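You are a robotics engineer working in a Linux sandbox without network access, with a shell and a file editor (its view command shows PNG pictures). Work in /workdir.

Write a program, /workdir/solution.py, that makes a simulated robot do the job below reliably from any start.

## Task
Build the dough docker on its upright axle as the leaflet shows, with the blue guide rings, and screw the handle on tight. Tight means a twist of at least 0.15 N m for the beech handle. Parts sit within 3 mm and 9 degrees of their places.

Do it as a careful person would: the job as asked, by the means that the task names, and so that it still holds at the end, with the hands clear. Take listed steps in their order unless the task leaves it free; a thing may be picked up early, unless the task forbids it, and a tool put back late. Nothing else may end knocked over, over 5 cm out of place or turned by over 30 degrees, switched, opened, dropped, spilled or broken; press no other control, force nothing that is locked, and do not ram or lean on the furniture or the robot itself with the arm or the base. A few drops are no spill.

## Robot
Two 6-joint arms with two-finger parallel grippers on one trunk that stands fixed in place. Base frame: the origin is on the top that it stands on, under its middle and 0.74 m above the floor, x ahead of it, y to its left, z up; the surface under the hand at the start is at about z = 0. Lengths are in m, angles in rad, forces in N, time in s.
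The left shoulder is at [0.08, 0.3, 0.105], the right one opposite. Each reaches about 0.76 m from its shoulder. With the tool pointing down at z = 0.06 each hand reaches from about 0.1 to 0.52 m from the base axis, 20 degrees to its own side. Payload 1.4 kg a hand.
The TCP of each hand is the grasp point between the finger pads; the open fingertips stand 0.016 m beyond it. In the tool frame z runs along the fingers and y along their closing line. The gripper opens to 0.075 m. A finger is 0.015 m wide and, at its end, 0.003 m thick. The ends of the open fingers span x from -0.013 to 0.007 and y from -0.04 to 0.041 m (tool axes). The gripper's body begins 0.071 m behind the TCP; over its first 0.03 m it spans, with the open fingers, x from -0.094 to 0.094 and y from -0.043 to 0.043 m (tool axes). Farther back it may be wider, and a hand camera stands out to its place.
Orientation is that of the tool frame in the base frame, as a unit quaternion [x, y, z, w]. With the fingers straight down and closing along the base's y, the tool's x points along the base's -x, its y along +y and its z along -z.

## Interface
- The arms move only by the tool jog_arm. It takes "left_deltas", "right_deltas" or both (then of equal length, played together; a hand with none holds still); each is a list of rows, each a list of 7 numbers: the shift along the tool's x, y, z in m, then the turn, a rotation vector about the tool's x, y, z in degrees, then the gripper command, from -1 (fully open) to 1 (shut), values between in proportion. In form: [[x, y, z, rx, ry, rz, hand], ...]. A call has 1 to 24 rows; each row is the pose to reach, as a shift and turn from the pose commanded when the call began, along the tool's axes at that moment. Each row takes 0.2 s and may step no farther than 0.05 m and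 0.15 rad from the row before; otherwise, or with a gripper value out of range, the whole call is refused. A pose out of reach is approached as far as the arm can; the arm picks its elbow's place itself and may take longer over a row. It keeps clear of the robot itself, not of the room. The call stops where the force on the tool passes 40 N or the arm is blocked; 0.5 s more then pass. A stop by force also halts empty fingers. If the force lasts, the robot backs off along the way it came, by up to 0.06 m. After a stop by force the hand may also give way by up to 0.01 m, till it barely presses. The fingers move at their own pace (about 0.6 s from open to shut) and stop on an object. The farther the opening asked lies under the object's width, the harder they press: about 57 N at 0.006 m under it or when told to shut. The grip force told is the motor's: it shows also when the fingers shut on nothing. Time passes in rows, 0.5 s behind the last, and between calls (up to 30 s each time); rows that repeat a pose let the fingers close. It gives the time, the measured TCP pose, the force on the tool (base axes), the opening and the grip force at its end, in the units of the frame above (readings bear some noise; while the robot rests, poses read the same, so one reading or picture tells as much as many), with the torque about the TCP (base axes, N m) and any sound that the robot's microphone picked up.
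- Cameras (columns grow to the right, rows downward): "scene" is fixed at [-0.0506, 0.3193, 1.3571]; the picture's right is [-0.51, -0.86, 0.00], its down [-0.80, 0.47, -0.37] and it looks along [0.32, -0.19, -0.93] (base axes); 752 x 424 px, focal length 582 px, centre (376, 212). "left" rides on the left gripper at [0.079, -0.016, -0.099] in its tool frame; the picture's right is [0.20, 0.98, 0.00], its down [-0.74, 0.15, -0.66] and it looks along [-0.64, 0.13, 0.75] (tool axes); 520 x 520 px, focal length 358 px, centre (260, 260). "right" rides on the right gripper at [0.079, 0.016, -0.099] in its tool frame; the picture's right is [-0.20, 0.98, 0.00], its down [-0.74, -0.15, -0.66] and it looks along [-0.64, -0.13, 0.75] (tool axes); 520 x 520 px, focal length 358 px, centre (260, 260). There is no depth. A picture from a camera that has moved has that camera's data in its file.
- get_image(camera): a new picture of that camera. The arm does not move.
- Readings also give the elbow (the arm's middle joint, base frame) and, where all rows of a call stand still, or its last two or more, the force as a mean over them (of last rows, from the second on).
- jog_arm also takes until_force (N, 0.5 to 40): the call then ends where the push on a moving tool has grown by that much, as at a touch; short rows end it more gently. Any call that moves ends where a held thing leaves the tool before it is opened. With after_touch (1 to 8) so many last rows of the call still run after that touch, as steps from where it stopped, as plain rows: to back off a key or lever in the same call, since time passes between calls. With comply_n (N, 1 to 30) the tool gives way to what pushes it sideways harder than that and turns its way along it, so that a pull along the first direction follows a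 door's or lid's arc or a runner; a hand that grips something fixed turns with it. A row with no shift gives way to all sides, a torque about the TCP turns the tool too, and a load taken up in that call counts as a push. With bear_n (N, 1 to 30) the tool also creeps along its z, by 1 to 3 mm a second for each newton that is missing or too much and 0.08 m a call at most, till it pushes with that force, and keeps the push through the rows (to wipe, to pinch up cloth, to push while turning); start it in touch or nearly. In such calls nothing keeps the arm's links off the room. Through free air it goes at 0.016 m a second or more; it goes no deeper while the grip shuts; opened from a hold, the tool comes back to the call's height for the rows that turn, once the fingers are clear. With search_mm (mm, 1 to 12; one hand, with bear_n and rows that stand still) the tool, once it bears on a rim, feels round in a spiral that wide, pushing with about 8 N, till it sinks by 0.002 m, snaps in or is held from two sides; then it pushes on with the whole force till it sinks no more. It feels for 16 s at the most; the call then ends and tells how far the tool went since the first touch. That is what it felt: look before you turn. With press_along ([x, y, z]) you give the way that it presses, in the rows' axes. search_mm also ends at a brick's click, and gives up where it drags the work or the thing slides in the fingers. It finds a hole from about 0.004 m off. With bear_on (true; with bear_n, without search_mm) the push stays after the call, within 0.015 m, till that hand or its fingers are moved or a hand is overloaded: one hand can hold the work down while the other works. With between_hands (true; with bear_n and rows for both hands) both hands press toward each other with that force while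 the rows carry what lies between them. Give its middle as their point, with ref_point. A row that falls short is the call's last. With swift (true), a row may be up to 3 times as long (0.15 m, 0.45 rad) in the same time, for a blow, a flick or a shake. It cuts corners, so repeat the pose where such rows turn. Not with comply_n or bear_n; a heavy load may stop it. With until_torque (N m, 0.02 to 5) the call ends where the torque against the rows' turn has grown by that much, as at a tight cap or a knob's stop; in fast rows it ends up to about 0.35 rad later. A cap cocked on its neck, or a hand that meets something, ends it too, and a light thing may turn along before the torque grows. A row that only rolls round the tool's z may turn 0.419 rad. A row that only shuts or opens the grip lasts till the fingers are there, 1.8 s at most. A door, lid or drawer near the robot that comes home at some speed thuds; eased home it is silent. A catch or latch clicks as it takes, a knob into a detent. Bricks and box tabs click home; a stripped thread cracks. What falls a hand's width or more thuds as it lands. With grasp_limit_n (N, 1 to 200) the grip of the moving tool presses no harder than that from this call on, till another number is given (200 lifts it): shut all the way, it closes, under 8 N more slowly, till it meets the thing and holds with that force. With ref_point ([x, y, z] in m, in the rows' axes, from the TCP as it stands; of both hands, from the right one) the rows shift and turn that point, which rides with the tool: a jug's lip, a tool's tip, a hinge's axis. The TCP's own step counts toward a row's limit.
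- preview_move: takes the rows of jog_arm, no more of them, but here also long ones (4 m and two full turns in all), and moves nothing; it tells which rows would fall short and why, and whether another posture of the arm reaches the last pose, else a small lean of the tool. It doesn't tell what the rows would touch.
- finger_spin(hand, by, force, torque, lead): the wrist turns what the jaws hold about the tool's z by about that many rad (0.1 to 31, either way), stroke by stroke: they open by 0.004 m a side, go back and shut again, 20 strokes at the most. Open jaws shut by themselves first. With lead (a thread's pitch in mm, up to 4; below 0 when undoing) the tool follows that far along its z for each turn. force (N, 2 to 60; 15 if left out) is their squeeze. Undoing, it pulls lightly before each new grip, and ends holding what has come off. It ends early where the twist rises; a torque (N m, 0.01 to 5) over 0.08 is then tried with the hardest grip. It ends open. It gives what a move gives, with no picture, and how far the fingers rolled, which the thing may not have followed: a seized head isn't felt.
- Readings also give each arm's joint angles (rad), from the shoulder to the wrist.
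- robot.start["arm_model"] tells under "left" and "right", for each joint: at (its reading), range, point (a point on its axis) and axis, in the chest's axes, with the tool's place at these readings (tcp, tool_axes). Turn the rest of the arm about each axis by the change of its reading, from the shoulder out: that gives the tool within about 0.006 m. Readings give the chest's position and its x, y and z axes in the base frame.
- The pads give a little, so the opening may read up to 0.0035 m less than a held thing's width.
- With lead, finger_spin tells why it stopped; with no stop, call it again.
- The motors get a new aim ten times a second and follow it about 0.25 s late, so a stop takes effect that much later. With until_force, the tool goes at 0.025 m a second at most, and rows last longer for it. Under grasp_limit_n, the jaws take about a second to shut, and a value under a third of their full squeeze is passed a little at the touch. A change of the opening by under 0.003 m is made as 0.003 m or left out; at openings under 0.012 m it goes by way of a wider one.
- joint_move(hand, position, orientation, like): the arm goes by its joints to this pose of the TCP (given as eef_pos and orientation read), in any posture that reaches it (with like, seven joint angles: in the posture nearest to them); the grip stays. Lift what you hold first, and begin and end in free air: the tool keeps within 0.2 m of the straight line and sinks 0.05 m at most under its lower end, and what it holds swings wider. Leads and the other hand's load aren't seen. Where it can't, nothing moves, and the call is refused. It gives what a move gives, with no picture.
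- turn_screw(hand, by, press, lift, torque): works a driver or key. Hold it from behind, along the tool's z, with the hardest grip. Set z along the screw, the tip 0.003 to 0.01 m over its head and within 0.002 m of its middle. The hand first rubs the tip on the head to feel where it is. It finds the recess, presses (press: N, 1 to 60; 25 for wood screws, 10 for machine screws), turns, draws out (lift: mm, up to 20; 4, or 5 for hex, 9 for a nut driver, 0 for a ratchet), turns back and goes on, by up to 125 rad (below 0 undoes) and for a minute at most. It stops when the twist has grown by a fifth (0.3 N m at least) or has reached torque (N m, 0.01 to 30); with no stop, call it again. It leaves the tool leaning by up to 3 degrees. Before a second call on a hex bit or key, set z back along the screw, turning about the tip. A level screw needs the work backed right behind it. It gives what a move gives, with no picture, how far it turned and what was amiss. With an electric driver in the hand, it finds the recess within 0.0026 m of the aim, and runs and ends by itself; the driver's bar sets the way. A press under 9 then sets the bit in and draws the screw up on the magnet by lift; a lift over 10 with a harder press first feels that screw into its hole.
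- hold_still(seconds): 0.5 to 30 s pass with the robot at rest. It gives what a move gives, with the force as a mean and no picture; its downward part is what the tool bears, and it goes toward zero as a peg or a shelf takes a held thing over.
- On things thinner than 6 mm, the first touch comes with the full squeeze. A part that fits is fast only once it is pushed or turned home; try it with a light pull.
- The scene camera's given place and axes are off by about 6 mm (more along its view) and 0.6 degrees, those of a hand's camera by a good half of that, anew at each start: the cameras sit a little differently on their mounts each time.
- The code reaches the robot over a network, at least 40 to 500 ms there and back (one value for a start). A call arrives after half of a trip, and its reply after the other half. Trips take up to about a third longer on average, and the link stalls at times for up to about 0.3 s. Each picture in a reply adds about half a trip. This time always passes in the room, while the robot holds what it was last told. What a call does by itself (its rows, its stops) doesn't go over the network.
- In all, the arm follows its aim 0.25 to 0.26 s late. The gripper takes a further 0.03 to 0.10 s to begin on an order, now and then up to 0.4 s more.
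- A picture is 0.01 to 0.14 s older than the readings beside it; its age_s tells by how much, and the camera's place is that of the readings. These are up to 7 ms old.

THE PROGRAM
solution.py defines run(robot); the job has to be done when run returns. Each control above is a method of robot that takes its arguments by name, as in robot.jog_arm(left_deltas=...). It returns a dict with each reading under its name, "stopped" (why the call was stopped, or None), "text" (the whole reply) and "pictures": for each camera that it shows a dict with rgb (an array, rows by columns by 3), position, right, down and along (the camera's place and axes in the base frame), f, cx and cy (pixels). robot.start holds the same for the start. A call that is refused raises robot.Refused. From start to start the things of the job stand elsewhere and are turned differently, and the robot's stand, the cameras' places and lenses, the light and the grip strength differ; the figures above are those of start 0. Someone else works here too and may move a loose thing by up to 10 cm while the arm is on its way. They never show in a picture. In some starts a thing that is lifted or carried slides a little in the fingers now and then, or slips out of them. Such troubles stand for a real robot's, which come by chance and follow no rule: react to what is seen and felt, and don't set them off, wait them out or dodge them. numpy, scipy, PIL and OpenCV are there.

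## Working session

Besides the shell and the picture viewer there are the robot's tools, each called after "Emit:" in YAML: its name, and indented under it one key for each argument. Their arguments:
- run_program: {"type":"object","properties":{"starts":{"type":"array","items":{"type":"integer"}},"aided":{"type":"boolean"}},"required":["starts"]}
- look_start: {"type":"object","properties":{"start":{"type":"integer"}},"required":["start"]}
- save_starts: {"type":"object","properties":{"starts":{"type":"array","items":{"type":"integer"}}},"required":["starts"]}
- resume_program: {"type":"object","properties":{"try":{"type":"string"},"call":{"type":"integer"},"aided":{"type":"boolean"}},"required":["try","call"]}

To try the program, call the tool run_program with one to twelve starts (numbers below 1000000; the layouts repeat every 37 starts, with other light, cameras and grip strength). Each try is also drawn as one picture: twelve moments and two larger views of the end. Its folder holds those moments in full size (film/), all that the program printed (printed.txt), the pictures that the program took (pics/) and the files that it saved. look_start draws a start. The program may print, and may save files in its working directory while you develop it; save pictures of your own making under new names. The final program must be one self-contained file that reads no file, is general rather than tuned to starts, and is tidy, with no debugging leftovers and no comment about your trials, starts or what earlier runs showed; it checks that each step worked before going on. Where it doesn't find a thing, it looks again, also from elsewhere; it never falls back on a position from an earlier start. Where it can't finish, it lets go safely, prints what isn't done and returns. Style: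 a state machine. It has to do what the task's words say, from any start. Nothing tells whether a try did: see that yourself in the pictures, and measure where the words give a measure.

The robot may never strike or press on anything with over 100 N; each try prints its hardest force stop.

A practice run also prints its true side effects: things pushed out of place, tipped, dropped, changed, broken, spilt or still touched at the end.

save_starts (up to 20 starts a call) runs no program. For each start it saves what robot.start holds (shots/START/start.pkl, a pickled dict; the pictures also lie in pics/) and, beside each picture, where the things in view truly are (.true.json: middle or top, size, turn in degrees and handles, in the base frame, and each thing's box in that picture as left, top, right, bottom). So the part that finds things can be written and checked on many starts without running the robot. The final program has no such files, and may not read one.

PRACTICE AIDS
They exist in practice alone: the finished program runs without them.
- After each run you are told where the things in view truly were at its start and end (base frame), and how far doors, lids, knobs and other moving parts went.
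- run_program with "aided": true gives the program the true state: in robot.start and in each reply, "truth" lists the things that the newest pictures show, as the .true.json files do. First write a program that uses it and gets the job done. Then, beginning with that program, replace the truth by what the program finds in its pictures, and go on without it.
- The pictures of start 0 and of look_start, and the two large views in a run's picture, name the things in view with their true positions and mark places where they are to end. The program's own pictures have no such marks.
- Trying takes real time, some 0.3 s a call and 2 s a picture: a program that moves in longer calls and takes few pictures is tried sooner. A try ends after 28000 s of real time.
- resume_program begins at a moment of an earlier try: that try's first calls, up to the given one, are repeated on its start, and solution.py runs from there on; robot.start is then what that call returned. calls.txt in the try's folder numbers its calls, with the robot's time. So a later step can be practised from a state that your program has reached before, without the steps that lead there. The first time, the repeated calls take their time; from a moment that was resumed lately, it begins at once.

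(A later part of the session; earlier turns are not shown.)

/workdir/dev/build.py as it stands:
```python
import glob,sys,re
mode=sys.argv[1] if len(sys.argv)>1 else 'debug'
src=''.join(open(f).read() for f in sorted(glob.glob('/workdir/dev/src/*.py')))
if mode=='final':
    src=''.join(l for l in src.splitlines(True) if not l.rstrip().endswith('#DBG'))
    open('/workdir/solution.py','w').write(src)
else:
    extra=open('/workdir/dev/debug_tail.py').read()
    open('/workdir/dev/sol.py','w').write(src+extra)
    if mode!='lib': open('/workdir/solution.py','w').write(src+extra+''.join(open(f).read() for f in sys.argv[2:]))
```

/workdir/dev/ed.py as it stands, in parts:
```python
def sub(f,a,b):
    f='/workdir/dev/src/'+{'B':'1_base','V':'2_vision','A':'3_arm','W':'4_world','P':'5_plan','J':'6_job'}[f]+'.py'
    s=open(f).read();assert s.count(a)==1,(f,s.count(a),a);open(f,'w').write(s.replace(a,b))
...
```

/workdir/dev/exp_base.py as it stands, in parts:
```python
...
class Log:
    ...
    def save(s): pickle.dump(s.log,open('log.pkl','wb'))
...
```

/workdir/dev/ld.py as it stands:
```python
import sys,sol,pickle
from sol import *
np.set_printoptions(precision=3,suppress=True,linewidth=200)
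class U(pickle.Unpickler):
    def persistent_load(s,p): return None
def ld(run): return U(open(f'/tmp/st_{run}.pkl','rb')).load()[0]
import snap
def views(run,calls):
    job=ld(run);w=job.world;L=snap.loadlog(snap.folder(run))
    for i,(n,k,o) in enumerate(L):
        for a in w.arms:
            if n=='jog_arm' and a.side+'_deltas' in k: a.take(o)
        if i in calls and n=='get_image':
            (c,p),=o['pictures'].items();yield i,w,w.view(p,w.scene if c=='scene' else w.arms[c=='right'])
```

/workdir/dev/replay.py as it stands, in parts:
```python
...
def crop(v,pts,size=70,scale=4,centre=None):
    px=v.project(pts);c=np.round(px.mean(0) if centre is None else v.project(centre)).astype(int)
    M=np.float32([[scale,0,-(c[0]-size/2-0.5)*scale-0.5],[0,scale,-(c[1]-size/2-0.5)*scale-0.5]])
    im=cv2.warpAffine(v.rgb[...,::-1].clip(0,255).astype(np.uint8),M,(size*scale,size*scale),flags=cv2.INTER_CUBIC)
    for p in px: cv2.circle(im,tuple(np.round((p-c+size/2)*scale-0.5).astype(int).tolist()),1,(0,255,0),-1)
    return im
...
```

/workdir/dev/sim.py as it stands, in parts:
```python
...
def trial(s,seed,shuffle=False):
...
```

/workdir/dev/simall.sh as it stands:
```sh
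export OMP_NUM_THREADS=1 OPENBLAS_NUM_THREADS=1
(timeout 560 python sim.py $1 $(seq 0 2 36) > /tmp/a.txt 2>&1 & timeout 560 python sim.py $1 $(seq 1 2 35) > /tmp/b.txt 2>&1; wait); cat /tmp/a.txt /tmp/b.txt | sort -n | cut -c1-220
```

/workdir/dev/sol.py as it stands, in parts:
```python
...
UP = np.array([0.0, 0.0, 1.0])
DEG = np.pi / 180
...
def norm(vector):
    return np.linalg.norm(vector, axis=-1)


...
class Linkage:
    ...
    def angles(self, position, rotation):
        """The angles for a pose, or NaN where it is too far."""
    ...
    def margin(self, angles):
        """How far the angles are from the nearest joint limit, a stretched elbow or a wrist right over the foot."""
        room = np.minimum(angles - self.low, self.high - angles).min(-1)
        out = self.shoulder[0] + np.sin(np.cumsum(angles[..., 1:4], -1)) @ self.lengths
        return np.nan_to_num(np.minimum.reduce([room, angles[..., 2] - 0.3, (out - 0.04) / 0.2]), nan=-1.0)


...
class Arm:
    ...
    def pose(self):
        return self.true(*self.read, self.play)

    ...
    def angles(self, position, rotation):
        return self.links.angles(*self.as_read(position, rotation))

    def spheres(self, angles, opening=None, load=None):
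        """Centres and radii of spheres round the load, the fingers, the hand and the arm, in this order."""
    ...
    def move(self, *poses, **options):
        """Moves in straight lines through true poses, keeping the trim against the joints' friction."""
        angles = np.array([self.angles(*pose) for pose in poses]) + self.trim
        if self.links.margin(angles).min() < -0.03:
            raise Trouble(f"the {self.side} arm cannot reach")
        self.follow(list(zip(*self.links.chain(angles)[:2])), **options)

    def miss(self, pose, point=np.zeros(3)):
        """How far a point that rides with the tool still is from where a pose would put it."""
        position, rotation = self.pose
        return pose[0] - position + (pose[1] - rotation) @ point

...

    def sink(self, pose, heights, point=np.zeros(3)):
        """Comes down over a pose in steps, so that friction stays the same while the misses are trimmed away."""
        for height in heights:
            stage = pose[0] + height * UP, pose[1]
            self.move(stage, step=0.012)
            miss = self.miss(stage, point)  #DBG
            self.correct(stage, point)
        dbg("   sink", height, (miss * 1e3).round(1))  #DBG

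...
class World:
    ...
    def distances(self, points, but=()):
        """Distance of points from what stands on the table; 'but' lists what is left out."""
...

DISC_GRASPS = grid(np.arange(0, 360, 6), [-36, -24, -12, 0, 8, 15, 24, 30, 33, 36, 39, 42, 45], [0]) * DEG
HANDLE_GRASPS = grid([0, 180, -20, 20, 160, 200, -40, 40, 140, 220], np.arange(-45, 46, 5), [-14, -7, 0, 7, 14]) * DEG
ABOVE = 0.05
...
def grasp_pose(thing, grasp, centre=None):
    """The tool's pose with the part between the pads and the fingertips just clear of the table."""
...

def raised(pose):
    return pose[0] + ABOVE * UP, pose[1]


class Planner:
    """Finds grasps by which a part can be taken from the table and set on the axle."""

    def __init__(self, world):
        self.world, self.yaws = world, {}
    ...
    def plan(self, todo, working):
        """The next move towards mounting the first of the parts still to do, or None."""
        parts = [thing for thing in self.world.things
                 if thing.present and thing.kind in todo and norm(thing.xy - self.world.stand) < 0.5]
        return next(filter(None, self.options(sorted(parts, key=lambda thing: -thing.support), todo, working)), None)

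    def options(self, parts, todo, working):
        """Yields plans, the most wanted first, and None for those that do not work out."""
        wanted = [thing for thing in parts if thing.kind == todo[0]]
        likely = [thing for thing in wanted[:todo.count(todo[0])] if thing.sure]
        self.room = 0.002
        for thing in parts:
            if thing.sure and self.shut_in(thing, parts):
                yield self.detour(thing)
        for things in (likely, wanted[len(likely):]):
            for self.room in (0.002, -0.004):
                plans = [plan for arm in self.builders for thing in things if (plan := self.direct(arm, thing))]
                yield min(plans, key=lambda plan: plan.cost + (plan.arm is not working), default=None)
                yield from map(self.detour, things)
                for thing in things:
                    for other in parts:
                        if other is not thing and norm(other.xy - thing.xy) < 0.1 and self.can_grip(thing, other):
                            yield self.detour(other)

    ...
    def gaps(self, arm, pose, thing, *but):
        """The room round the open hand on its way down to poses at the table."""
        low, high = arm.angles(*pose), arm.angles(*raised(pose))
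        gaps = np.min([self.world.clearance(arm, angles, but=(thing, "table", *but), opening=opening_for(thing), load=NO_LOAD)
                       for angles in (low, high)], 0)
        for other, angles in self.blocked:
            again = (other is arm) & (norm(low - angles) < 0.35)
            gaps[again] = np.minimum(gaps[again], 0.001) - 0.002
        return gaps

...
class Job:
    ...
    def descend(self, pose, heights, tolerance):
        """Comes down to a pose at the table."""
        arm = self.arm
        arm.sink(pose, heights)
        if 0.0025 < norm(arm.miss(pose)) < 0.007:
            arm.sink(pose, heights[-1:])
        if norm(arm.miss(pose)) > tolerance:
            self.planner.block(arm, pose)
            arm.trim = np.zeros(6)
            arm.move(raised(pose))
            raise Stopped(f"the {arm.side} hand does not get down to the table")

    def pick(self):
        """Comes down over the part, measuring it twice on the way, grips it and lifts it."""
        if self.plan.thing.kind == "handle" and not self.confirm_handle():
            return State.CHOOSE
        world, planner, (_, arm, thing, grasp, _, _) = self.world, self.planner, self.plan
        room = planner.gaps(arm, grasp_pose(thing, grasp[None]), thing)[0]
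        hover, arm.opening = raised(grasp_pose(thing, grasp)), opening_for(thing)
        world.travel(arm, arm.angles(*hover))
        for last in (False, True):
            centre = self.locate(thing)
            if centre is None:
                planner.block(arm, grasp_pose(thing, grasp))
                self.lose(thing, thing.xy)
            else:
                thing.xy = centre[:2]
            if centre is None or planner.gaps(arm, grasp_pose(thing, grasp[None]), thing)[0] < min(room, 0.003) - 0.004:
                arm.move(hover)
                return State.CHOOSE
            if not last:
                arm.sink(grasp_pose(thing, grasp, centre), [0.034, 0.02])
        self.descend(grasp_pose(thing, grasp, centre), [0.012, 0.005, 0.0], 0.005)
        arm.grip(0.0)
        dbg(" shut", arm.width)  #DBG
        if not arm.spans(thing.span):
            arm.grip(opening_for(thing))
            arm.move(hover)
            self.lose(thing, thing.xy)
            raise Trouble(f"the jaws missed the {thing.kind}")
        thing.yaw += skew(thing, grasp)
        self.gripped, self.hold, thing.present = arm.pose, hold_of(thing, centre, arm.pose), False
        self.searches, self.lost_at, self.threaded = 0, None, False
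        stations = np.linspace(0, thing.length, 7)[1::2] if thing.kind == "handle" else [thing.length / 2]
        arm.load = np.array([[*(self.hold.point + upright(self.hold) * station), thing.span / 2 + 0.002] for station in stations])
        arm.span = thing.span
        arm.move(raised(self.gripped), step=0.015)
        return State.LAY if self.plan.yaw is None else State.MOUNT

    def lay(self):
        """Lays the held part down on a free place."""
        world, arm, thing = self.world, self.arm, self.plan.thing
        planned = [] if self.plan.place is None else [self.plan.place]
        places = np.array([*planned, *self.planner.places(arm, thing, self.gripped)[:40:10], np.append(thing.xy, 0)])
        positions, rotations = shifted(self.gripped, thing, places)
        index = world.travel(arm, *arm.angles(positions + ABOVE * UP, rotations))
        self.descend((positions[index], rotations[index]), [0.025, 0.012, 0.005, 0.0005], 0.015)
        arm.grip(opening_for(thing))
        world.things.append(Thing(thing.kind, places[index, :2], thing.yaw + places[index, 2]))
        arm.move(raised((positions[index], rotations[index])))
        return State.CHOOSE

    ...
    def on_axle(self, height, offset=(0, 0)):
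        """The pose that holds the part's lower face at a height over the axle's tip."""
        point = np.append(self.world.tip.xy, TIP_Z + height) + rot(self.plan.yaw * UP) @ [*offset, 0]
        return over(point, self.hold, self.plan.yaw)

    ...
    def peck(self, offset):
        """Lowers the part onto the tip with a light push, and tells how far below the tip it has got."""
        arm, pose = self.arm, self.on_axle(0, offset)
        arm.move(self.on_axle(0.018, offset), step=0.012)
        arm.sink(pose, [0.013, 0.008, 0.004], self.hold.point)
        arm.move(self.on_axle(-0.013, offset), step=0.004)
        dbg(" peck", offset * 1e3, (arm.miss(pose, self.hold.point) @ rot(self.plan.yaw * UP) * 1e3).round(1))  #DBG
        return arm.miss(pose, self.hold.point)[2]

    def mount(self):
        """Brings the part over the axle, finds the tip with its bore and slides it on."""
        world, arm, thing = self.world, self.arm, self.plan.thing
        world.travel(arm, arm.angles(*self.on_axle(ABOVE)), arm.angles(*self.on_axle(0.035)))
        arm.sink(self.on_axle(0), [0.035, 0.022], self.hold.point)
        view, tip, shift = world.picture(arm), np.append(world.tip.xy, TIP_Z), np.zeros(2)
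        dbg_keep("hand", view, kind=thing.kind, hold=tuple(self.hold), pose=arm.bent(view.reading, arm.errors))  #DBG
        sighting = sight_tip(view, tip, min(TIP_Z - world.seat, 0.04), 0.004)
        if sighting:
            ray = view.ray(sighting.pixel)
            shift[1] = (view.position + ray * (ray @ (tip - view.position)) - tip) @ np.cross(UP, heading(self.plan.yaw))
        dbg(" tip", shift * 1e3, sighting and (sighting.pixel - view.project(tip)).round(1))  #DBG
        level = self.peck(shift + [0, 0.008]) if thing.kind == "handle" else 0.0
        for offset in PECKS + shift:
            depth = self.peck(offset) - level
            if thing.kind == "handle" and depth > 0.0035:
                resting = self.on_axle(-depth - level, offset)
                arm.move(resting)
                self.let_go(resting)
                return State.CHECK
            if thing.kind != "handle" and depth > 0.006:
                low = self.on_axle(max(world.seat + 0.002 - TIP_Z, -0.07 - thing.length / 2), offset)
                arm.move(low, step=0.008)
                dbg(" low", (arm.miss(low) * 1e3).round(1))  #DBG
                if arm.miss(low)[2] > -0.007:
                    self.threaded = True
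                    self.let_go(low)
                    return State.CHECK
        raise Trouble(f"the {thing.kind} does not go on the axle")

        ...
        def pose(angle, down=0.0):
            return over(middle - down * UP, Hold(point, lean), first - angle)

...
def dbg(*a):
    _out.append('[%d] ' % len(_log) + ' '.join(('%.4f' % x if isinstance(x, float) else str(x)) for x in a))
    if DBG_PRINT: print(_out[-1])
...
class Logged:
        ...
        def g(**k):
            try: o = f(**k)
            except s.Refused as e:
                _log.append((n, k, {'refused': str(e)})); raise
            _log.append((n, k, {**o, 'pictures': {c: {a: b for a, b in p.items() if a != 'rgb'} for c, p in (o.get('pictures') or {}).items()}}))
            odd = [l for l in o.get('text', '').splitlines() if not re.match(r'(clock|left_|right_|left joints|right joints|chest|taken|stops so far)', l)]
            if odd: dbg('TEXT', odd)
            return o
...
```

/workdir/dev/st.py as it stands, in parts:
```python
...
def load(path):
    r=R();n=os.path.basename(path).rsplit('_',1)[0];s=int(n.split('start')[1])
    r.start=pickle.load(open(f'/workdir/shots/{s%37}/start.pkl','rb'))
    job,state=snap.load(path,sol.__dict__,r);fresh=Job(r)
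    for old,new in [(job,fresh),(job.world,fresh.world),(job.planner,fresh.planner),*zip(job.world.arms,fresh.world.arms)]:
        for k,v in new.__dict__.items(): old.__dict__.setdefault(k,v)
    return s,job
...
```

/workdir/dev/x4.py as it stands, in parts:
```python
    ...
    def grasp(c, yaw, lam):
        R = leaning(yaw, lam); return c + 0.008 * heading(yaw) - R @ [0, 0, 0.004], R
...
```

```bash
cd /workdir/dev; cp -r src src_bak_022; cat ed.py; cat > e1.py <<'EOF'
from ed import *
sub('P','''def raised(pose):
    return pose[0] + ABOVE * UP, pose[1]
''','''def raised(pose):
    return pose[0] + ABOVE * UP, pose[1]


def withdrawn(pose, height=ABOVE):
    """A pose on the way up from one at the table; a leaning hand also draws back, which spares its reach."""
    return pose[0] + height * (UP - 0.4 * pose[1][..., 2] * [1, 1, 0]), pose[1]
''')
sub('P','arm.angles(*pose), arm.angles(*raised(pose))','arm.angles(*pose), arm.angles(*withdrawn(pose))')
sub('P','[-36, -24, -12, 0, 8, 15, 24, 30, 33, 36, 39, 42, 45]','[-36, -33, -30, -24, -12, 0, 8, 15, 24, 27, 30, 33, 36, 39, 42, 45]')
sub('P','for self.room in (0.002, -0.004):','for self.room in (0.002, -0.004, -0.009):')
sub('P','np.minimum(gaps[again], 0.001) - 0.002','np.minimum(gaps[again], 0.001) - 0.004')
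sub('A','''    def sink(self, pose, heights, point=np.zeros(3)):
        """Comes down over a pose in steps, so that friction stays the same while the misses are trimmed away."""
        for height in heights:
            stage = pose[0] + height * UP, pose[1]
''','''    def sink(self, stages, point=np.zeros(3)):
        """Comes down through poses in a row, so that friction stays the same while the misses are trimmed away."""
        for stage in stages:
''')
sub('A','dbg("   sink", height, ','dbg("   sink", ')
sub('J','''        arm = self.arm
        arm.sink(pose, heights)
        if 0.0025 < norm(arm.miss(pose)) < 0.007:
            arm.sink(pose, heights[-1:])
''','''        arm, stages = self.arm, [withdrawn(pose, height) for height in heights]
        arm.sink(stages)
        if 0.0025 < norm(arm.miss(pose)) < 0.007:
            arm.sink(stages[-1:])
''')
sub('J','''            arm.move(raised(pose))
            raise Stopped''','''            arm.move(withdrawn(pose))
            raise Stopped''')
sub('J','hover, arm.opening = raised(grasp_pose','hover, arm.opening = withdrawn(grasp_pose')
sub('J','arm.sink(grasp_pose(thing, grasp, centre), [0.034, 0.02])','arm.sink(withdrawn(grasp_pose(thing, grasp, centre), height) for height in (0.034, 0.02))')
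sub('J','arm.move(raised(self.gripped), step=0.015)','arm.move(withdrawn(self.gripped), step=0.015)')
sub('J','*arm.angles(positions + ABOVE * UP, rotations))','*arm.angles(*withdrawn((positions, rotations))))')
sub('J','arm.move(raised((positions[index], rotations[index])))','arm.move(withdrawn((positions[index], rotations[index])))')
sub('J','arm.sink(pose, [0.013, 0.008, 0.004], self.hold.point)','arm.sink([self.on_axle(height, offset) for height in (0.013, 0.008, 0.004)], self.hold.point)')
sub('J','arm.sink(self.on_axle(0), [0.035, 0.022], self.hold.point)','arm.sink([self.on_axle(0.035), self.on_axle(0.022)], self.hold.point)')
EOF
python e1.py; python build.py lib; grep -n "raised\|withdrawn" src/*; cat > t68.py <<'EOF'
from ld import *
import time
job=ld('022_start204');w,pl=job.world,job.planner
print(job.todo,[(t.kind,t.xy.round(3)) for t in w.things if t.present])
t=min(w.things,key=lambda t:norm(t.xy-[0.579,0.112]));t.present=True
t0=time.time();p=pl.plan(['blue ring','collar','handle'],job.arm);print(p and (p.arm.side,p.thing.xy,p.grasp/DEG,p.yaw,p.place,pl.room),time.time()-t0)
if p: print(pl.gaps(p.arm,grasp_pose(p.thing,p.grasp[None]),p.thing))
EOF
python t68.py
```

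```text
def sub(f,a,b):
    f='/workdir/dev/src/'+{'B':'1_base','V':'2_vision','A':'3_arm','W':'4_world','P':'5_plan','J':'6_job'}[f]+'.py'
    s=open(f).read();assert s.count(a)==1,(f,s.count(a),a);open(f,'w').write(s.replace(a,b))
def cut(f,a,b,new=''):
    """replaces from the start of a up to the start of b"""
    f='/workdir/dev/src/'+{'B':'1_base','V':'2_vision','A':'3_arm','W':'4_world','P':'5_plan','J':'6_job'}[f]+'.py'
    s=open(f).read();assert s.count(a)==1,(f,s.count(a),a);i=s.index(a);j=s.index(b,i+1);open(f,'w').write(s[:i]+new+s[j:])
src/4_world.py:340:        """Joint angles for a path to pass through: drawn back from its ends, raised, swung round and scattered."""
src/5_plan.py:61:def raised(pose):
src/5_plan.py:65:def withdrawn(pose, height=ABOVE):
src/5_plan.py:121:        low, high = arm.angles(*pose), arm.angles(*withdrawn(pose))
src/5_plan.py:201:                                 for at in (angles, arm.angles(*raised(poses))))
src/6_job.py:230:        arm, stages = self.arm, [withdrawn(pose, height) for height in heights]
src/6_job.py:237:            arm.move(withdrawn(pose))
src/6_job.py:246:        hover, arm.opening = withdrawn(grasp_pose(thing, grasp)), opening_for(thing)
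src/6_job.py:259:                arm.sink(withdrawn(grasp_pose(thing, grasp, centre), height) for height in (0.034, 0.02))
src/6_job.py:274:        arm.move(withdrawn(self.gripped), step=0.015)
src/6_job.py:283:        index = world.travel(arm, *arm.angles(*withdrawn((positions, rotations))))
src/6_job.py:287:        arm.move(withdrawn((positions[index], rotations[index])))
src/6_job.py:354:            self.arm.move(raised(pose), step=0.015)
src/6_job.py:398:        world.travel(arm, arm.angles(*raised(pose(stroke / 2))))
src/6_job.py:423:        arm.move(raised(pose(stroke / 2)), step=0.015)
['wheel', 'blue ring', 'collar', 'handle', 'screwing'] [('blue ring', array([0.579, 0.112])), ('red ring', array([ 0.48, -0.08])), ('collar', array([ 0.261, -0.683])), ('collar', array([ 0.426, -0.829])), ('collar', array([0.385, 0.241])), ('collar', array([ 0.744, -0.811])), ('collar', array([ 0.775, -0.591])), ('red ring', array([ 0.289, -0.368])), ('red ring', array([0.435, 0.422])), ('handle', array([0.287, 0.01 ])), ('collar', array([ 0.295, -0.016]))]
('left', array([0.579, 0.112]), array([222., -30.,   0.]), None, array([ 0.31 ,  0.51 , -1.047]), 0.002) 0.6787431240081787
[0.008]
```

```bash
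cd /workdir/dev; time bash simall.sh 1
```

```text
0 100 6s 282 0.09 lr llllllrrrlr right 65 108.2052 120   
1 101 8s 300 0.13 lr llllllllllrl r~han left 70 17.5529 120   
2 102 8s 296 0.05 l llllllllllll l~whe left 50 52.2811 60   
3 103 7s 277 0.12 lr lllllllllll left 70 17.5644 120   
4 104 7s 283 0.04 lr llllllllllr right 70 108.2052 120   
5 105 6s 289 0.09 r rrrrrrrrrrrr r~han right 70 95.1648 120   
6 106 8s 281 0.09 lr lllllllrrrr right 70 97.9180 120   
7 107 8s 297 0.12 lr llllllrrrllr l~col right 70 108.2062 120   
8 108 8s 286 0.07 lr llllllrlllllr right 70 97.9610 120  ['the right arm has no free way', 'the left arm has no free way'] 
9 109 5s 255 0.07 lr llllllllrl left 70 17.5635 120   
10 110 7s 278 0.10 lr lllllllllll left 70 17.5133 120   
11 111 8s 279 0.06 lr lllllllllll left 70 17.5336 120   
12 112 8s 277 0.08 lr lllllllllll left 70 17.5336 120   
13 113 8s 273 0.06 lr llllrrrrrrr r~whe right 70 97.9327 120   
14 114 9s 301 0.11 lr llllllllllrl r~han left 65 17.5336 120   
15 115 8s 308 0.08 l lllllllllllll l~spa l~han left 45 67.9607 60   
16 116 6s 281 0.08 lr lllllllllll left 70 17.5230 120   
17 117 6s 292 0.12 l llllllllllll l~han left 70 30.0694 120   
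18 118 9s 277 0.05 lr lllllllrrrl left 70 17.5538 120   
19 119 24s 222 0.12 l llllllll SEARCH  ['blue ring']
20 120 8s 279 0.07 lr lllllllllll left 70 17.5538 120   
21 121 6s 290 0.09 l llllllllllll l~whe left 45 50.1597 60   
22 122 8s 260 0.20 lr llllrrrrrr right 70 97.9663 120   
23 123 6s 292 0.15 l llllllllllll l~whe left 45 71.2933 60   
24 124 6s 287 0.13 l llllllllllll l~spa left 45 63.8002 60   
25 125 9s 282 0.15 lr lllllllllrr right 65 108.1956 120   
26 126 10s 295 0.12 lr llllllllllrl r~han left 70 17.5239 120   
27 127 8s 277 0.08 lr lllllllrrll left 70 17.5327 120   
28 128 8s 297 0.10 l llllllllllrl r~han left 70 30.0212 120   
29 129 8s 280 0.10 lr lllllllllll left 70 8.5823 120   
30 130 9s 282 0.06 lr lllllllllll left 70 17.5441 120   
31 131 8s 282 0.07 lr llllllllrrr r~han right 70 108.8025 120   
32 132 11s 302 0.08 lr llllllrrrlll l~han left 65 7.8137 120   
33 133 8s 282 0.06 lr lllllllrrrr right 70 97.9637 120   
34 134 8s 282 0.07 lr llllllrrrrr right 70 108.2062 120   
35 135 9s 315 0.07 l lllllllllllll l~spa l~han left 45 63.7352 60   
36 136 7s 289 0.08 l llllllllllll l~han left 70 83.7911 120   
real	2m33.066s
user	5m0.173s
sys	0m1.689s
```

```bash
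cd /workdir/dev; cat mock.py | head -40; cat > t69.py <<'EOF'
from sim import *
job=trial(19,119)
w,pl=job.world,job.planner
print([(t.kind,t.xy.round(3).tolist()) for t in w.things if t.present],w.stand,w.leaflet,[a.base for a in w.arms])
t=[t for t in w.things if t.present and t.kind=='blue ring'][0]
G=DISC_GRASPS
for arm in w.arms:
    pose=grasp_pose(t,G);g=pl.gaps(arm,pose,t);o=np.argsort(-g)[:4];print(arm.side,arm.errors[11:14])
    for i in o:
        for nm,p in (('low',(pose[0][i],pose[1][i])),('high',withdrawn((pose[0][i],pose[1][i])))):
            a=arm.angles(*p)
            if not np.isfinite(a).all(): print(G[i]/DEG,nm,'nan');continue
            c,r=arm.spheres(a,opening=0.074);d=w.distances(c,(t,'table'))-r;d2=w.distances(c,(t,'table','clutter'))-r;k=d[:-6].argmin()
            print(G[i]/DEG,round(g[i]*1e3),nm,'margin',arm.links.margin(a).round(2),(a/DEG).round(),'sphere',k,round(d[k]*1e3),round(d2[k]*1e3),c[k],'above',((c[:,2]-r)[8:].min()*1e3).round())
EOF
python t69.py
```

```text
import pickle,sol
from sol import *
from lay import KIND
LAY=pickle.load(open('/workdir/dev/layouts.pkl','rb'))
class R: Refused=ValueError
def frame(T):
    ref={t['name']:t for t in LAY[0]+LAY[1]}
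    for t in T:
        if t['name'].endswith('pot') or 'axle' in t['name'] or t['name'].startswith('round'):
            q=ref[t['name']];Rz=rot((t['yaw']-q['yaw'])*DEG*UP);return Rz,np.array(t['centre'])-Rz@q['centre']
def world(s,tent=True):
    r=R();r.start=pickle.load(open(f'/workdir/shots/{s}/start.pkl','rb'));job=Job(r);w=job.world;T=LAY[s]
    Rz,o=frame(T);w.stand=(Rz@[0.355,0.03,0]+o)[:2];w.tip.xy=w.stand;w.stand_yaw=azimuth(Rz[:,0])
    for t in T:
        if t['name'] in KIND and 'red' not in t['name']: w.things.append(Thing(KIND[t['name']],np.array(t['centre'][:2]),(t['yaw'])*DEG))
    for c in ([0.435,0.32,0],[0.48,-0.18,0]): w.things.append(Thing('red ring',(Rz@c+o)[:2]))
    cells=grid(np.arange(w.VOXELS[0]),np.arange(w.VOXELS[1]),[0])*w.VOXEL+w.CORNER;h=np.zeros(len(cells));loc=(cells-o)@Rz
    for t in LAY[0]+LAY[1]:
        if t['name'].endswith('pot') or t['name'].startswith('round'): h[norm(loc[:,:2]-t['centre'][:2])<t['size'][0]/2+0.004]=0.06
    lf=([t for t in T if t['name']=='dough docker leaflet'] or [dict(centre=Rz@[0.634,0.25,0]+o,yaw=-90+w.stand_yaw/DEG)])[0]
    y=(lf['yaw']+90)*DEG;w.leaflet=np.append((np.array(lf['centre'])-0.0965*heading(y))[:2],y)
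    l=(cells-(Rz@[0.634,-0.65,0]+o))@Rz;h[(abs(l[:,1])<0.215)&(abs(l[:,0])<0.1)]=0.27
    w.clutter=(distance_transform_edt(np.arange(w.VOXELS[2])*w.VOXEL>=h.reshape(w.VOXELS[:2])[...,None])-0.8)*w.VOXEL
    for arm in w.arms:
        yaw=arm.mirror[1]*60*DEG;arm.read=arm.aim=(arm.base+0.2*heading(yaw)+0.33*UP,leaning(yaw,50*DEG));arm.read_angles=arm.links.angles(*arm.read)
    job.builder=min(w.arms,key=lambda arm:norm(w.stand-arm.base[:2])-0.08*arm.mirror[1])
    return job
19 119 23s 222 0.12 l llllllll SEARCH  ['blue ring']
[('blue ring', [0.579, 0.111]), ('collar', [0.385, 0.239]), ('handle', [0.288, 0.01]), ('red ring', [0.435, 0.42]), ('red ring', [0.48, -0.08])] [0.355 0.13 ] [0.5375 0.35   0.    ] [array([0.0601, 0.3   , 0.    ]), array([ 0.0601, -0.3   ,  0.    ])]
left [-0.0005 -0.0053 -0.0021]
[192. -30.   0.] -13 low margin 0.2 [ -32.   58.   37.   77.   29. -106.] sphere 1 -13 -13 [0.5573 0.1428 0.0088] above 11.0
[192. -30.   0.] -13 high margin 0.16 [ -33.   57.   26.   89.   29. -105.] sphere 1 3 3 [0.5501 0.1359 0.0588] above 55.0
[192. -33.   0.] -13 low margin 0.21 [ -32.   57.   39.   75.   32. -106.] sphere 1 -13 -13 [0.5573 0.1429 0.0092] above 6.0
[192. -33.   0.] -13 high margin 0.23 [ -34.   56.   30.   86.   32. -104.] sphere 1 4 4 [0.5495 0.1353 0.0592] above 55.0
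[192. -36.   0.] -13 low margin 0.22 [ -33.   57.   41.   72.   35. -106.] sphere 1 -13 -13 [0.5574 0.143  0.0096] above 1.0
[192. -36.   0.] -13 high margin 0.24 [ -34.   55.   33.   83.   35. -104.] sphere 1 5 5 [0.549  0.1348 0.0596] above 51.0
[12. 45.  0.] -13 low margin 0.29 [-28.  57.  34.  73.  43.  66.] sphere 2 -13 -13 [0.5574 0.143  0.011 ] above 10.0
[12. 45.  0.] -13 high margin 0.06 [-30.  58.  20.  86.  43.  68.] sphere 2 6 6 [0.5472 0.1331 0.061 ] above 55.0
right [-0.0069  0.0013  0.0004]
[ 6. 45.  0.] -72 low margin -0.11 [38. 73. 11. 52. -2. -1.] sphere 2 -16 -16 [0.5608 0.145  0.011 ] above 10.0
[ 6. 45.  0.] -72 high margin -0.1 [38. 67. 11. 58. -2. -1.] sphere 2 4 4 [0.5497 0.1363 0.061 ] above 57.0
[ 0. 45.  0.] -98 low margin -0.17 [39. 74.  8. 54. -7. -6.] sphere 2 -17 -17 [0.5644 0.1467 0.0109] above 10.0
[ 0. 45.  0.] -98 high margin -0.16 [39. 68.  8. 59. -7. -6.] sphere 2 1 1 [0.5524 0.1392 0.0609] above 57.0
[12. 45.  0.] -99 low margin -0.17 [37. 74.  8. 54.  3.  4.] sphere 2 -13 -13 [0.5573 0.1429 0.0109] above 10.0
[12. 45.  0.] -99 high margin -0.16 [37. 69.  8. 59.  3.  4.] sphere 2 6 6 [0.5471 0.1331 0.0609] above 57.0
[156. -33.   0.] -266 low margin -0.5 [ 45.  71.  19.  63. -21. 147.] sphere 5 -22 -22 [0.5673 0.1467 0.0167] above 6.0
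[156. -33.   0.] -266 high margin -0.49 [ 45.  68.  13.  72. -21. 146.] sphere 1 -15 -15 [0.5694 0.148  0.0592] above 56.0
```

```bash
cd /workdir/dev; python - <<'EOF'
import pickle
LAY=pickle.load(open('layouts.pkl','rb'))
for t in LAY[19]:
    if 'leaflet' in t['name'] or 'ring' in t['name']: print(t['name'],t['centre'],t['size'],t['yaw'])
from ld import *
job=ld('022_start204');w=job.world
print(w.leaflet,w.stand)
EOF
ls /workdir/shots/19/pics; ls /workdir/runs 2>/dev/null | tail -3; ls /workdir | head -30
```

```text
blue guide ring [0.579, 0.111, 0.006] [0.056, 0.056, 0.011] 32.0
blue guide ring [0.156, 0.102, 0.006] [0.056, 0.056, 0.011] 15.0
[0.489 0.388 0.018] [0.353 0.131]
000_left.json
000_left.png
000_left.true.json
000_right.json
000_right.png
000_right.true.json
000_scene.json
000_scene.png
000_scene.true.json
022_start201
022_start204
022_start208
dev
pics
runs
shots
solution.py
start0
```

```bash
cd /workdir/dev; rm -f a.png; python - <<'EOF'
from PIL import Image
import glob
a=Image.open('/workdir/shots/19/pics/000_scene.png').convert('RGB');a=a.crop((250,0,600,250)).resize((1050,750),Image.LANCZOS);a.save('a.png')
EOF
ls /workdir/runs/022_start204/pics | wc -l; ls /workdir/runs/022_start204/pics | head -60 | tr '\n' ' '
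```

```text
170
000_left.json 000_left.png 000_right.json 000_right.png 000_scene.json 000_scene.png 001_scene.json 001_scene.png 008_scene.json 008_scene.png 013_left.json 013_left.png 016_left.json 016_left.png 020_left.json 020_left.png 025_left.json 025_left.png 031_left.json 031_left.png 034_left.json 034_left.png 037_left.json 037_left.png 040_left.json 040_left.png 044_left.json 044_left.png 050_right.json 050_right.png 052_right.json 052_right.png 055_right.json 055_right.png 058_right.json 058_right.png 060_right.json 060_right.png 065_right.json 065_right.png 069_right.json 069_right.png 071_right.json 071_right.png 075_right.json 075_right.png 080_left.json 080_left.png 083_left.json 083_left.png 085_left.json 085_left.png 087_left.json 087_left.png 091_left.json 091_left.png 094_left.json 094_left.png 105_left.json 105_left.png 
```

View /workdir/dev/a.png

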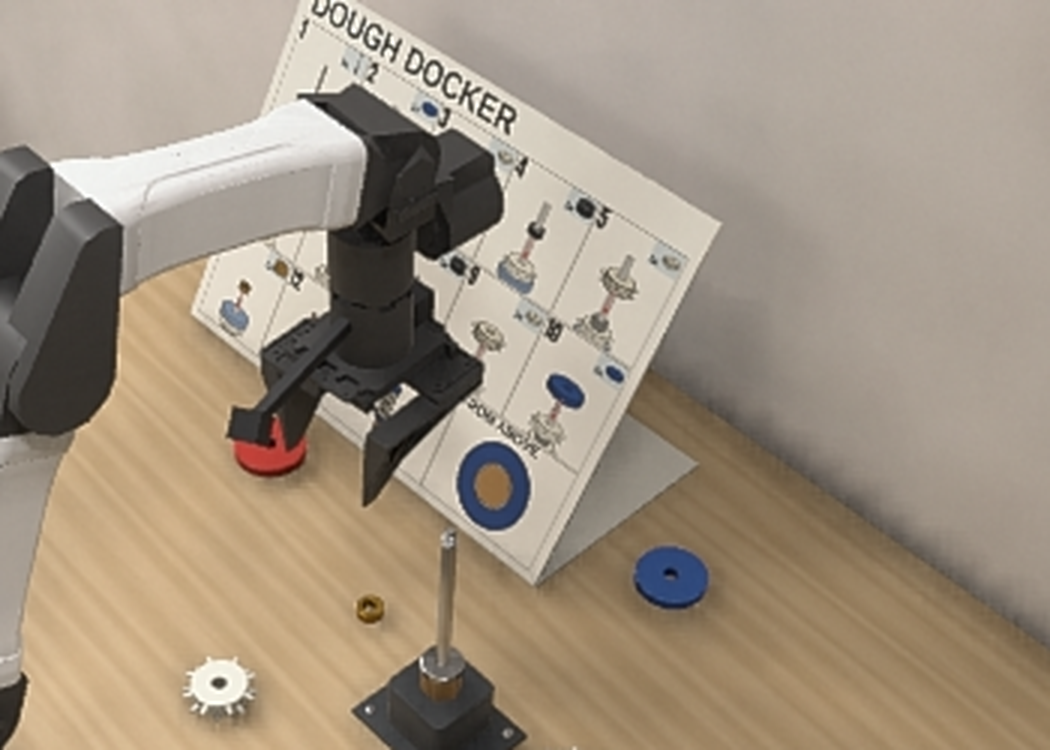

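```bash
cd /workdir/dev; bash simall.sh 10 | grep -v "^[0-9]* [0-9]* [0-9]*s [0-9]* [0-9.]* [lr]* [lr]* \([lr]~[a-z]* \)*[a-z]* [0-9]* [-0-9.]* [0-9]*   $"; bash simall.sh 11 | grep -v "^[0-9]* [0-9]* [0-9]*s [0-9]* [0-9.]* [lr]* [lr]* \([lr]~[a-z]* \)*[a-z]* [0-9]* [-0-9.]* [0-9]*   $"; python build.py debug; python -c "
for l in (19,17,18,20,25,26,27,30,31,34,2,5): print(l,[l+37*k for k in range(6,9)])"
```

```text
5 1005 23s 296 0.08 lr rrrrrrrrrrr r~whe SEARCH  ['handle']
5 1105 22s 278 0.08 lr lllllrrrrr SEARCH  ['handle']
7 1107 23s 191 0.06 lr llllll SEARCH  ['spacer']
19 1119 26s 225 0.12 l llllllll SEARCH  ['blue ring']
19 [241, 278, 315]
17 [239, 276, 313]
18 [240, 277, 314]
20 [242, 279, 316]
25 [247, 284, 321]
26 [248, 285, 322]
27 [249, 286, 323]
30 [252, 289, 326]
31 [253, 290, 327]
34 [256, 293, 330]
2 [224, 261, 298]
5 [227, 264, 301]
```

```bash
cd /workdir/dev; cat > t69.py <<'EOF'
from sim import *
for s,seed in ((5,1005),(5,1105),(7,1107)):
    job=trial(s,seed,True)
    w,pl=job.world,job.planner
    print([(t.kind,t.xy.round(3).tolist(),round(t.yaw/DEG)) for t in w.things if t.present],w.stand,w.leaflet)
    for t in [t for t in w.things if t.present and t.kind==job.todo[0]]:
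      G=DISC_GRASPS if t.kind!='handle' else HANDLE_GRASPS
      for arm in w.arms:
        pose=grasp_pose(t,G);g=pl.gaps(arm,pose,t);o=np.argsort(-g)[:1];print(arm.side,norm(t.xy-arm.base[:2]))
        for i in o:
            for nm,p in (('low',(pose[0][i],pose[1][i])),('high',withdrawn((pose[0][i],pose[1][i])))):
                a=arm.angles(*p)
                if not np.isfinite(a).all(): print(G[i]/DEG,nm,'nan');continue
                c,r=arm.spheres(a,opening=0.074);d=w.distances(c,(t,'table'))-r;d2=w.distances(c,(t,'table','clutter'))-r;k=d[:-6].argmin()
                print(G[i]/DEG,round(g[i]*1e3),nm,'margin',arm.links.margin(a).round(2),(a/DEG).round(),'sphere',k,round(d[k]*1e3),round(d2[k]*1e3),c[k],'above',((c[:,2]-r)[8:].min()*1e3).round())
EOF
python t69.py
```

```text
5 1005 31s 296 0.08 lr rrrrrrrrrrr r~whe SEARCH  ['handle']
[('handle', [0.638, 0.081], 378), ('red ring', [0.223, 0.181], 0), ('red ring', [0.608, -0.141], 0)] [ 0.371 -0.081] [0.3578 0.1878 0.7854]
left 0.6179405144911039
[200. -45.   7.] -22 low margin 0.03 [ -35.   68.   24.   63.   41. -116.] sphere 13 -22 -22 [ 0.5294  0.0637 -0.0013] above -15.0
[200. -45.   7.] -22 high margin 0.01 [ -37.   65.   18.   73.   41. -115.] sphere 11 -19 -19 [0.5408 0.0674 0.0666] above 35.0
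right 0.6918933313362323
[160. -35. -14.] -172 low margin -0.31 [ 38.  72.  19.  56. -12. 136.] sphere 13 -68 -68 [0.5409 0.1397 0.0414] above -0.0
[160. -35. -14.] -172 high margin -0.31 [ 39.  66.  19.  62. -12. 136.] sphere 13 -64 -64 [0.5292 0.1362 0.0914] above 50.0
5 1105 31s 278 0.08 lr lllllrrrrr SEARCH  ['handle']
[('handle', [0.667, -0.008], 323), ('red ring', [0.223, 0.181], 0), ('red ring', [0.608, -0.141], 0)] [ 0.371 -0.081] [0.3578 0.1878 0.7854]
left 0.6810573029330637
[220. -35.  14.] -214 low margin -0.4 [ -33.   60.   39.   47.   12. -141.] sphere 20 17 17 [0.5506 0.018  0.0438] above -0.0
[220. -35.  14.] -214 high margin -0.39 [ -34.   54.   38.   53.   12. -141.] sphere 13 9 9 [0.5521 0.0425 0.0639] above 50.0
right 0.6738736160705494
[200. -35. -14.] -142 low margin -0.25 [ 31.  71.  20.  57. -19. 133.] sphere 33 -20 -20 [ 0.3865 -0.0962  0.2261] above -0.0
[200. -35. -14.] -142 high margin -0.24 [ 32.  66.  18.  64. -19. 132.] sphere 20 3 3 [0.5513 0.0406 0.1083] above 50.0
7 1107 27s 191 0.06 lr llllll SEARCH  ['spacer']
[('blue ring', [0.452, -0.017], -167), ('spacer', [0.666, -0.045], 281), ('wheel', [0.193, 0.194], 164), ('collar', [0.131, 0.249], -2), ('handle', [0.531, -0.05], 95), ('red ring', [0.435, 0.32], 0), ('red ring', [0.48, -0.18], 0)] [0.355 0.03 ] [0.5285 0.2623 0.0175]
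left 0.6977601922485513
[216. -36.   0.] -447 low margin -0.86 [-26.  75.  10.  59.  -9. 168.] sphere 13 -32 -32 [0.6319 0.0654 0.0149] above 1.0
[216. -36.   0.] -447 high margin -0.86 [-26.  68.  12.  63. -10. 167.] sphere 13 -41 -41 [0.6233 0.0735 0.0649] above 51.0
right 0.6576446016684768
[108.  45.   0.] -13 low margin 0.02 [21. 68. 18. 52.  4.  5.] sphere 28 -9 -9 [ 0.5313 -0.0989  0.0334] above 10.0
[108.  45.   0.] -13 high margin 0.0 [21. 63. 17. 58.  4.  5.] sphere 13 21 21 [ 0.6929 -0.0957  0.1621] above 52.0
```

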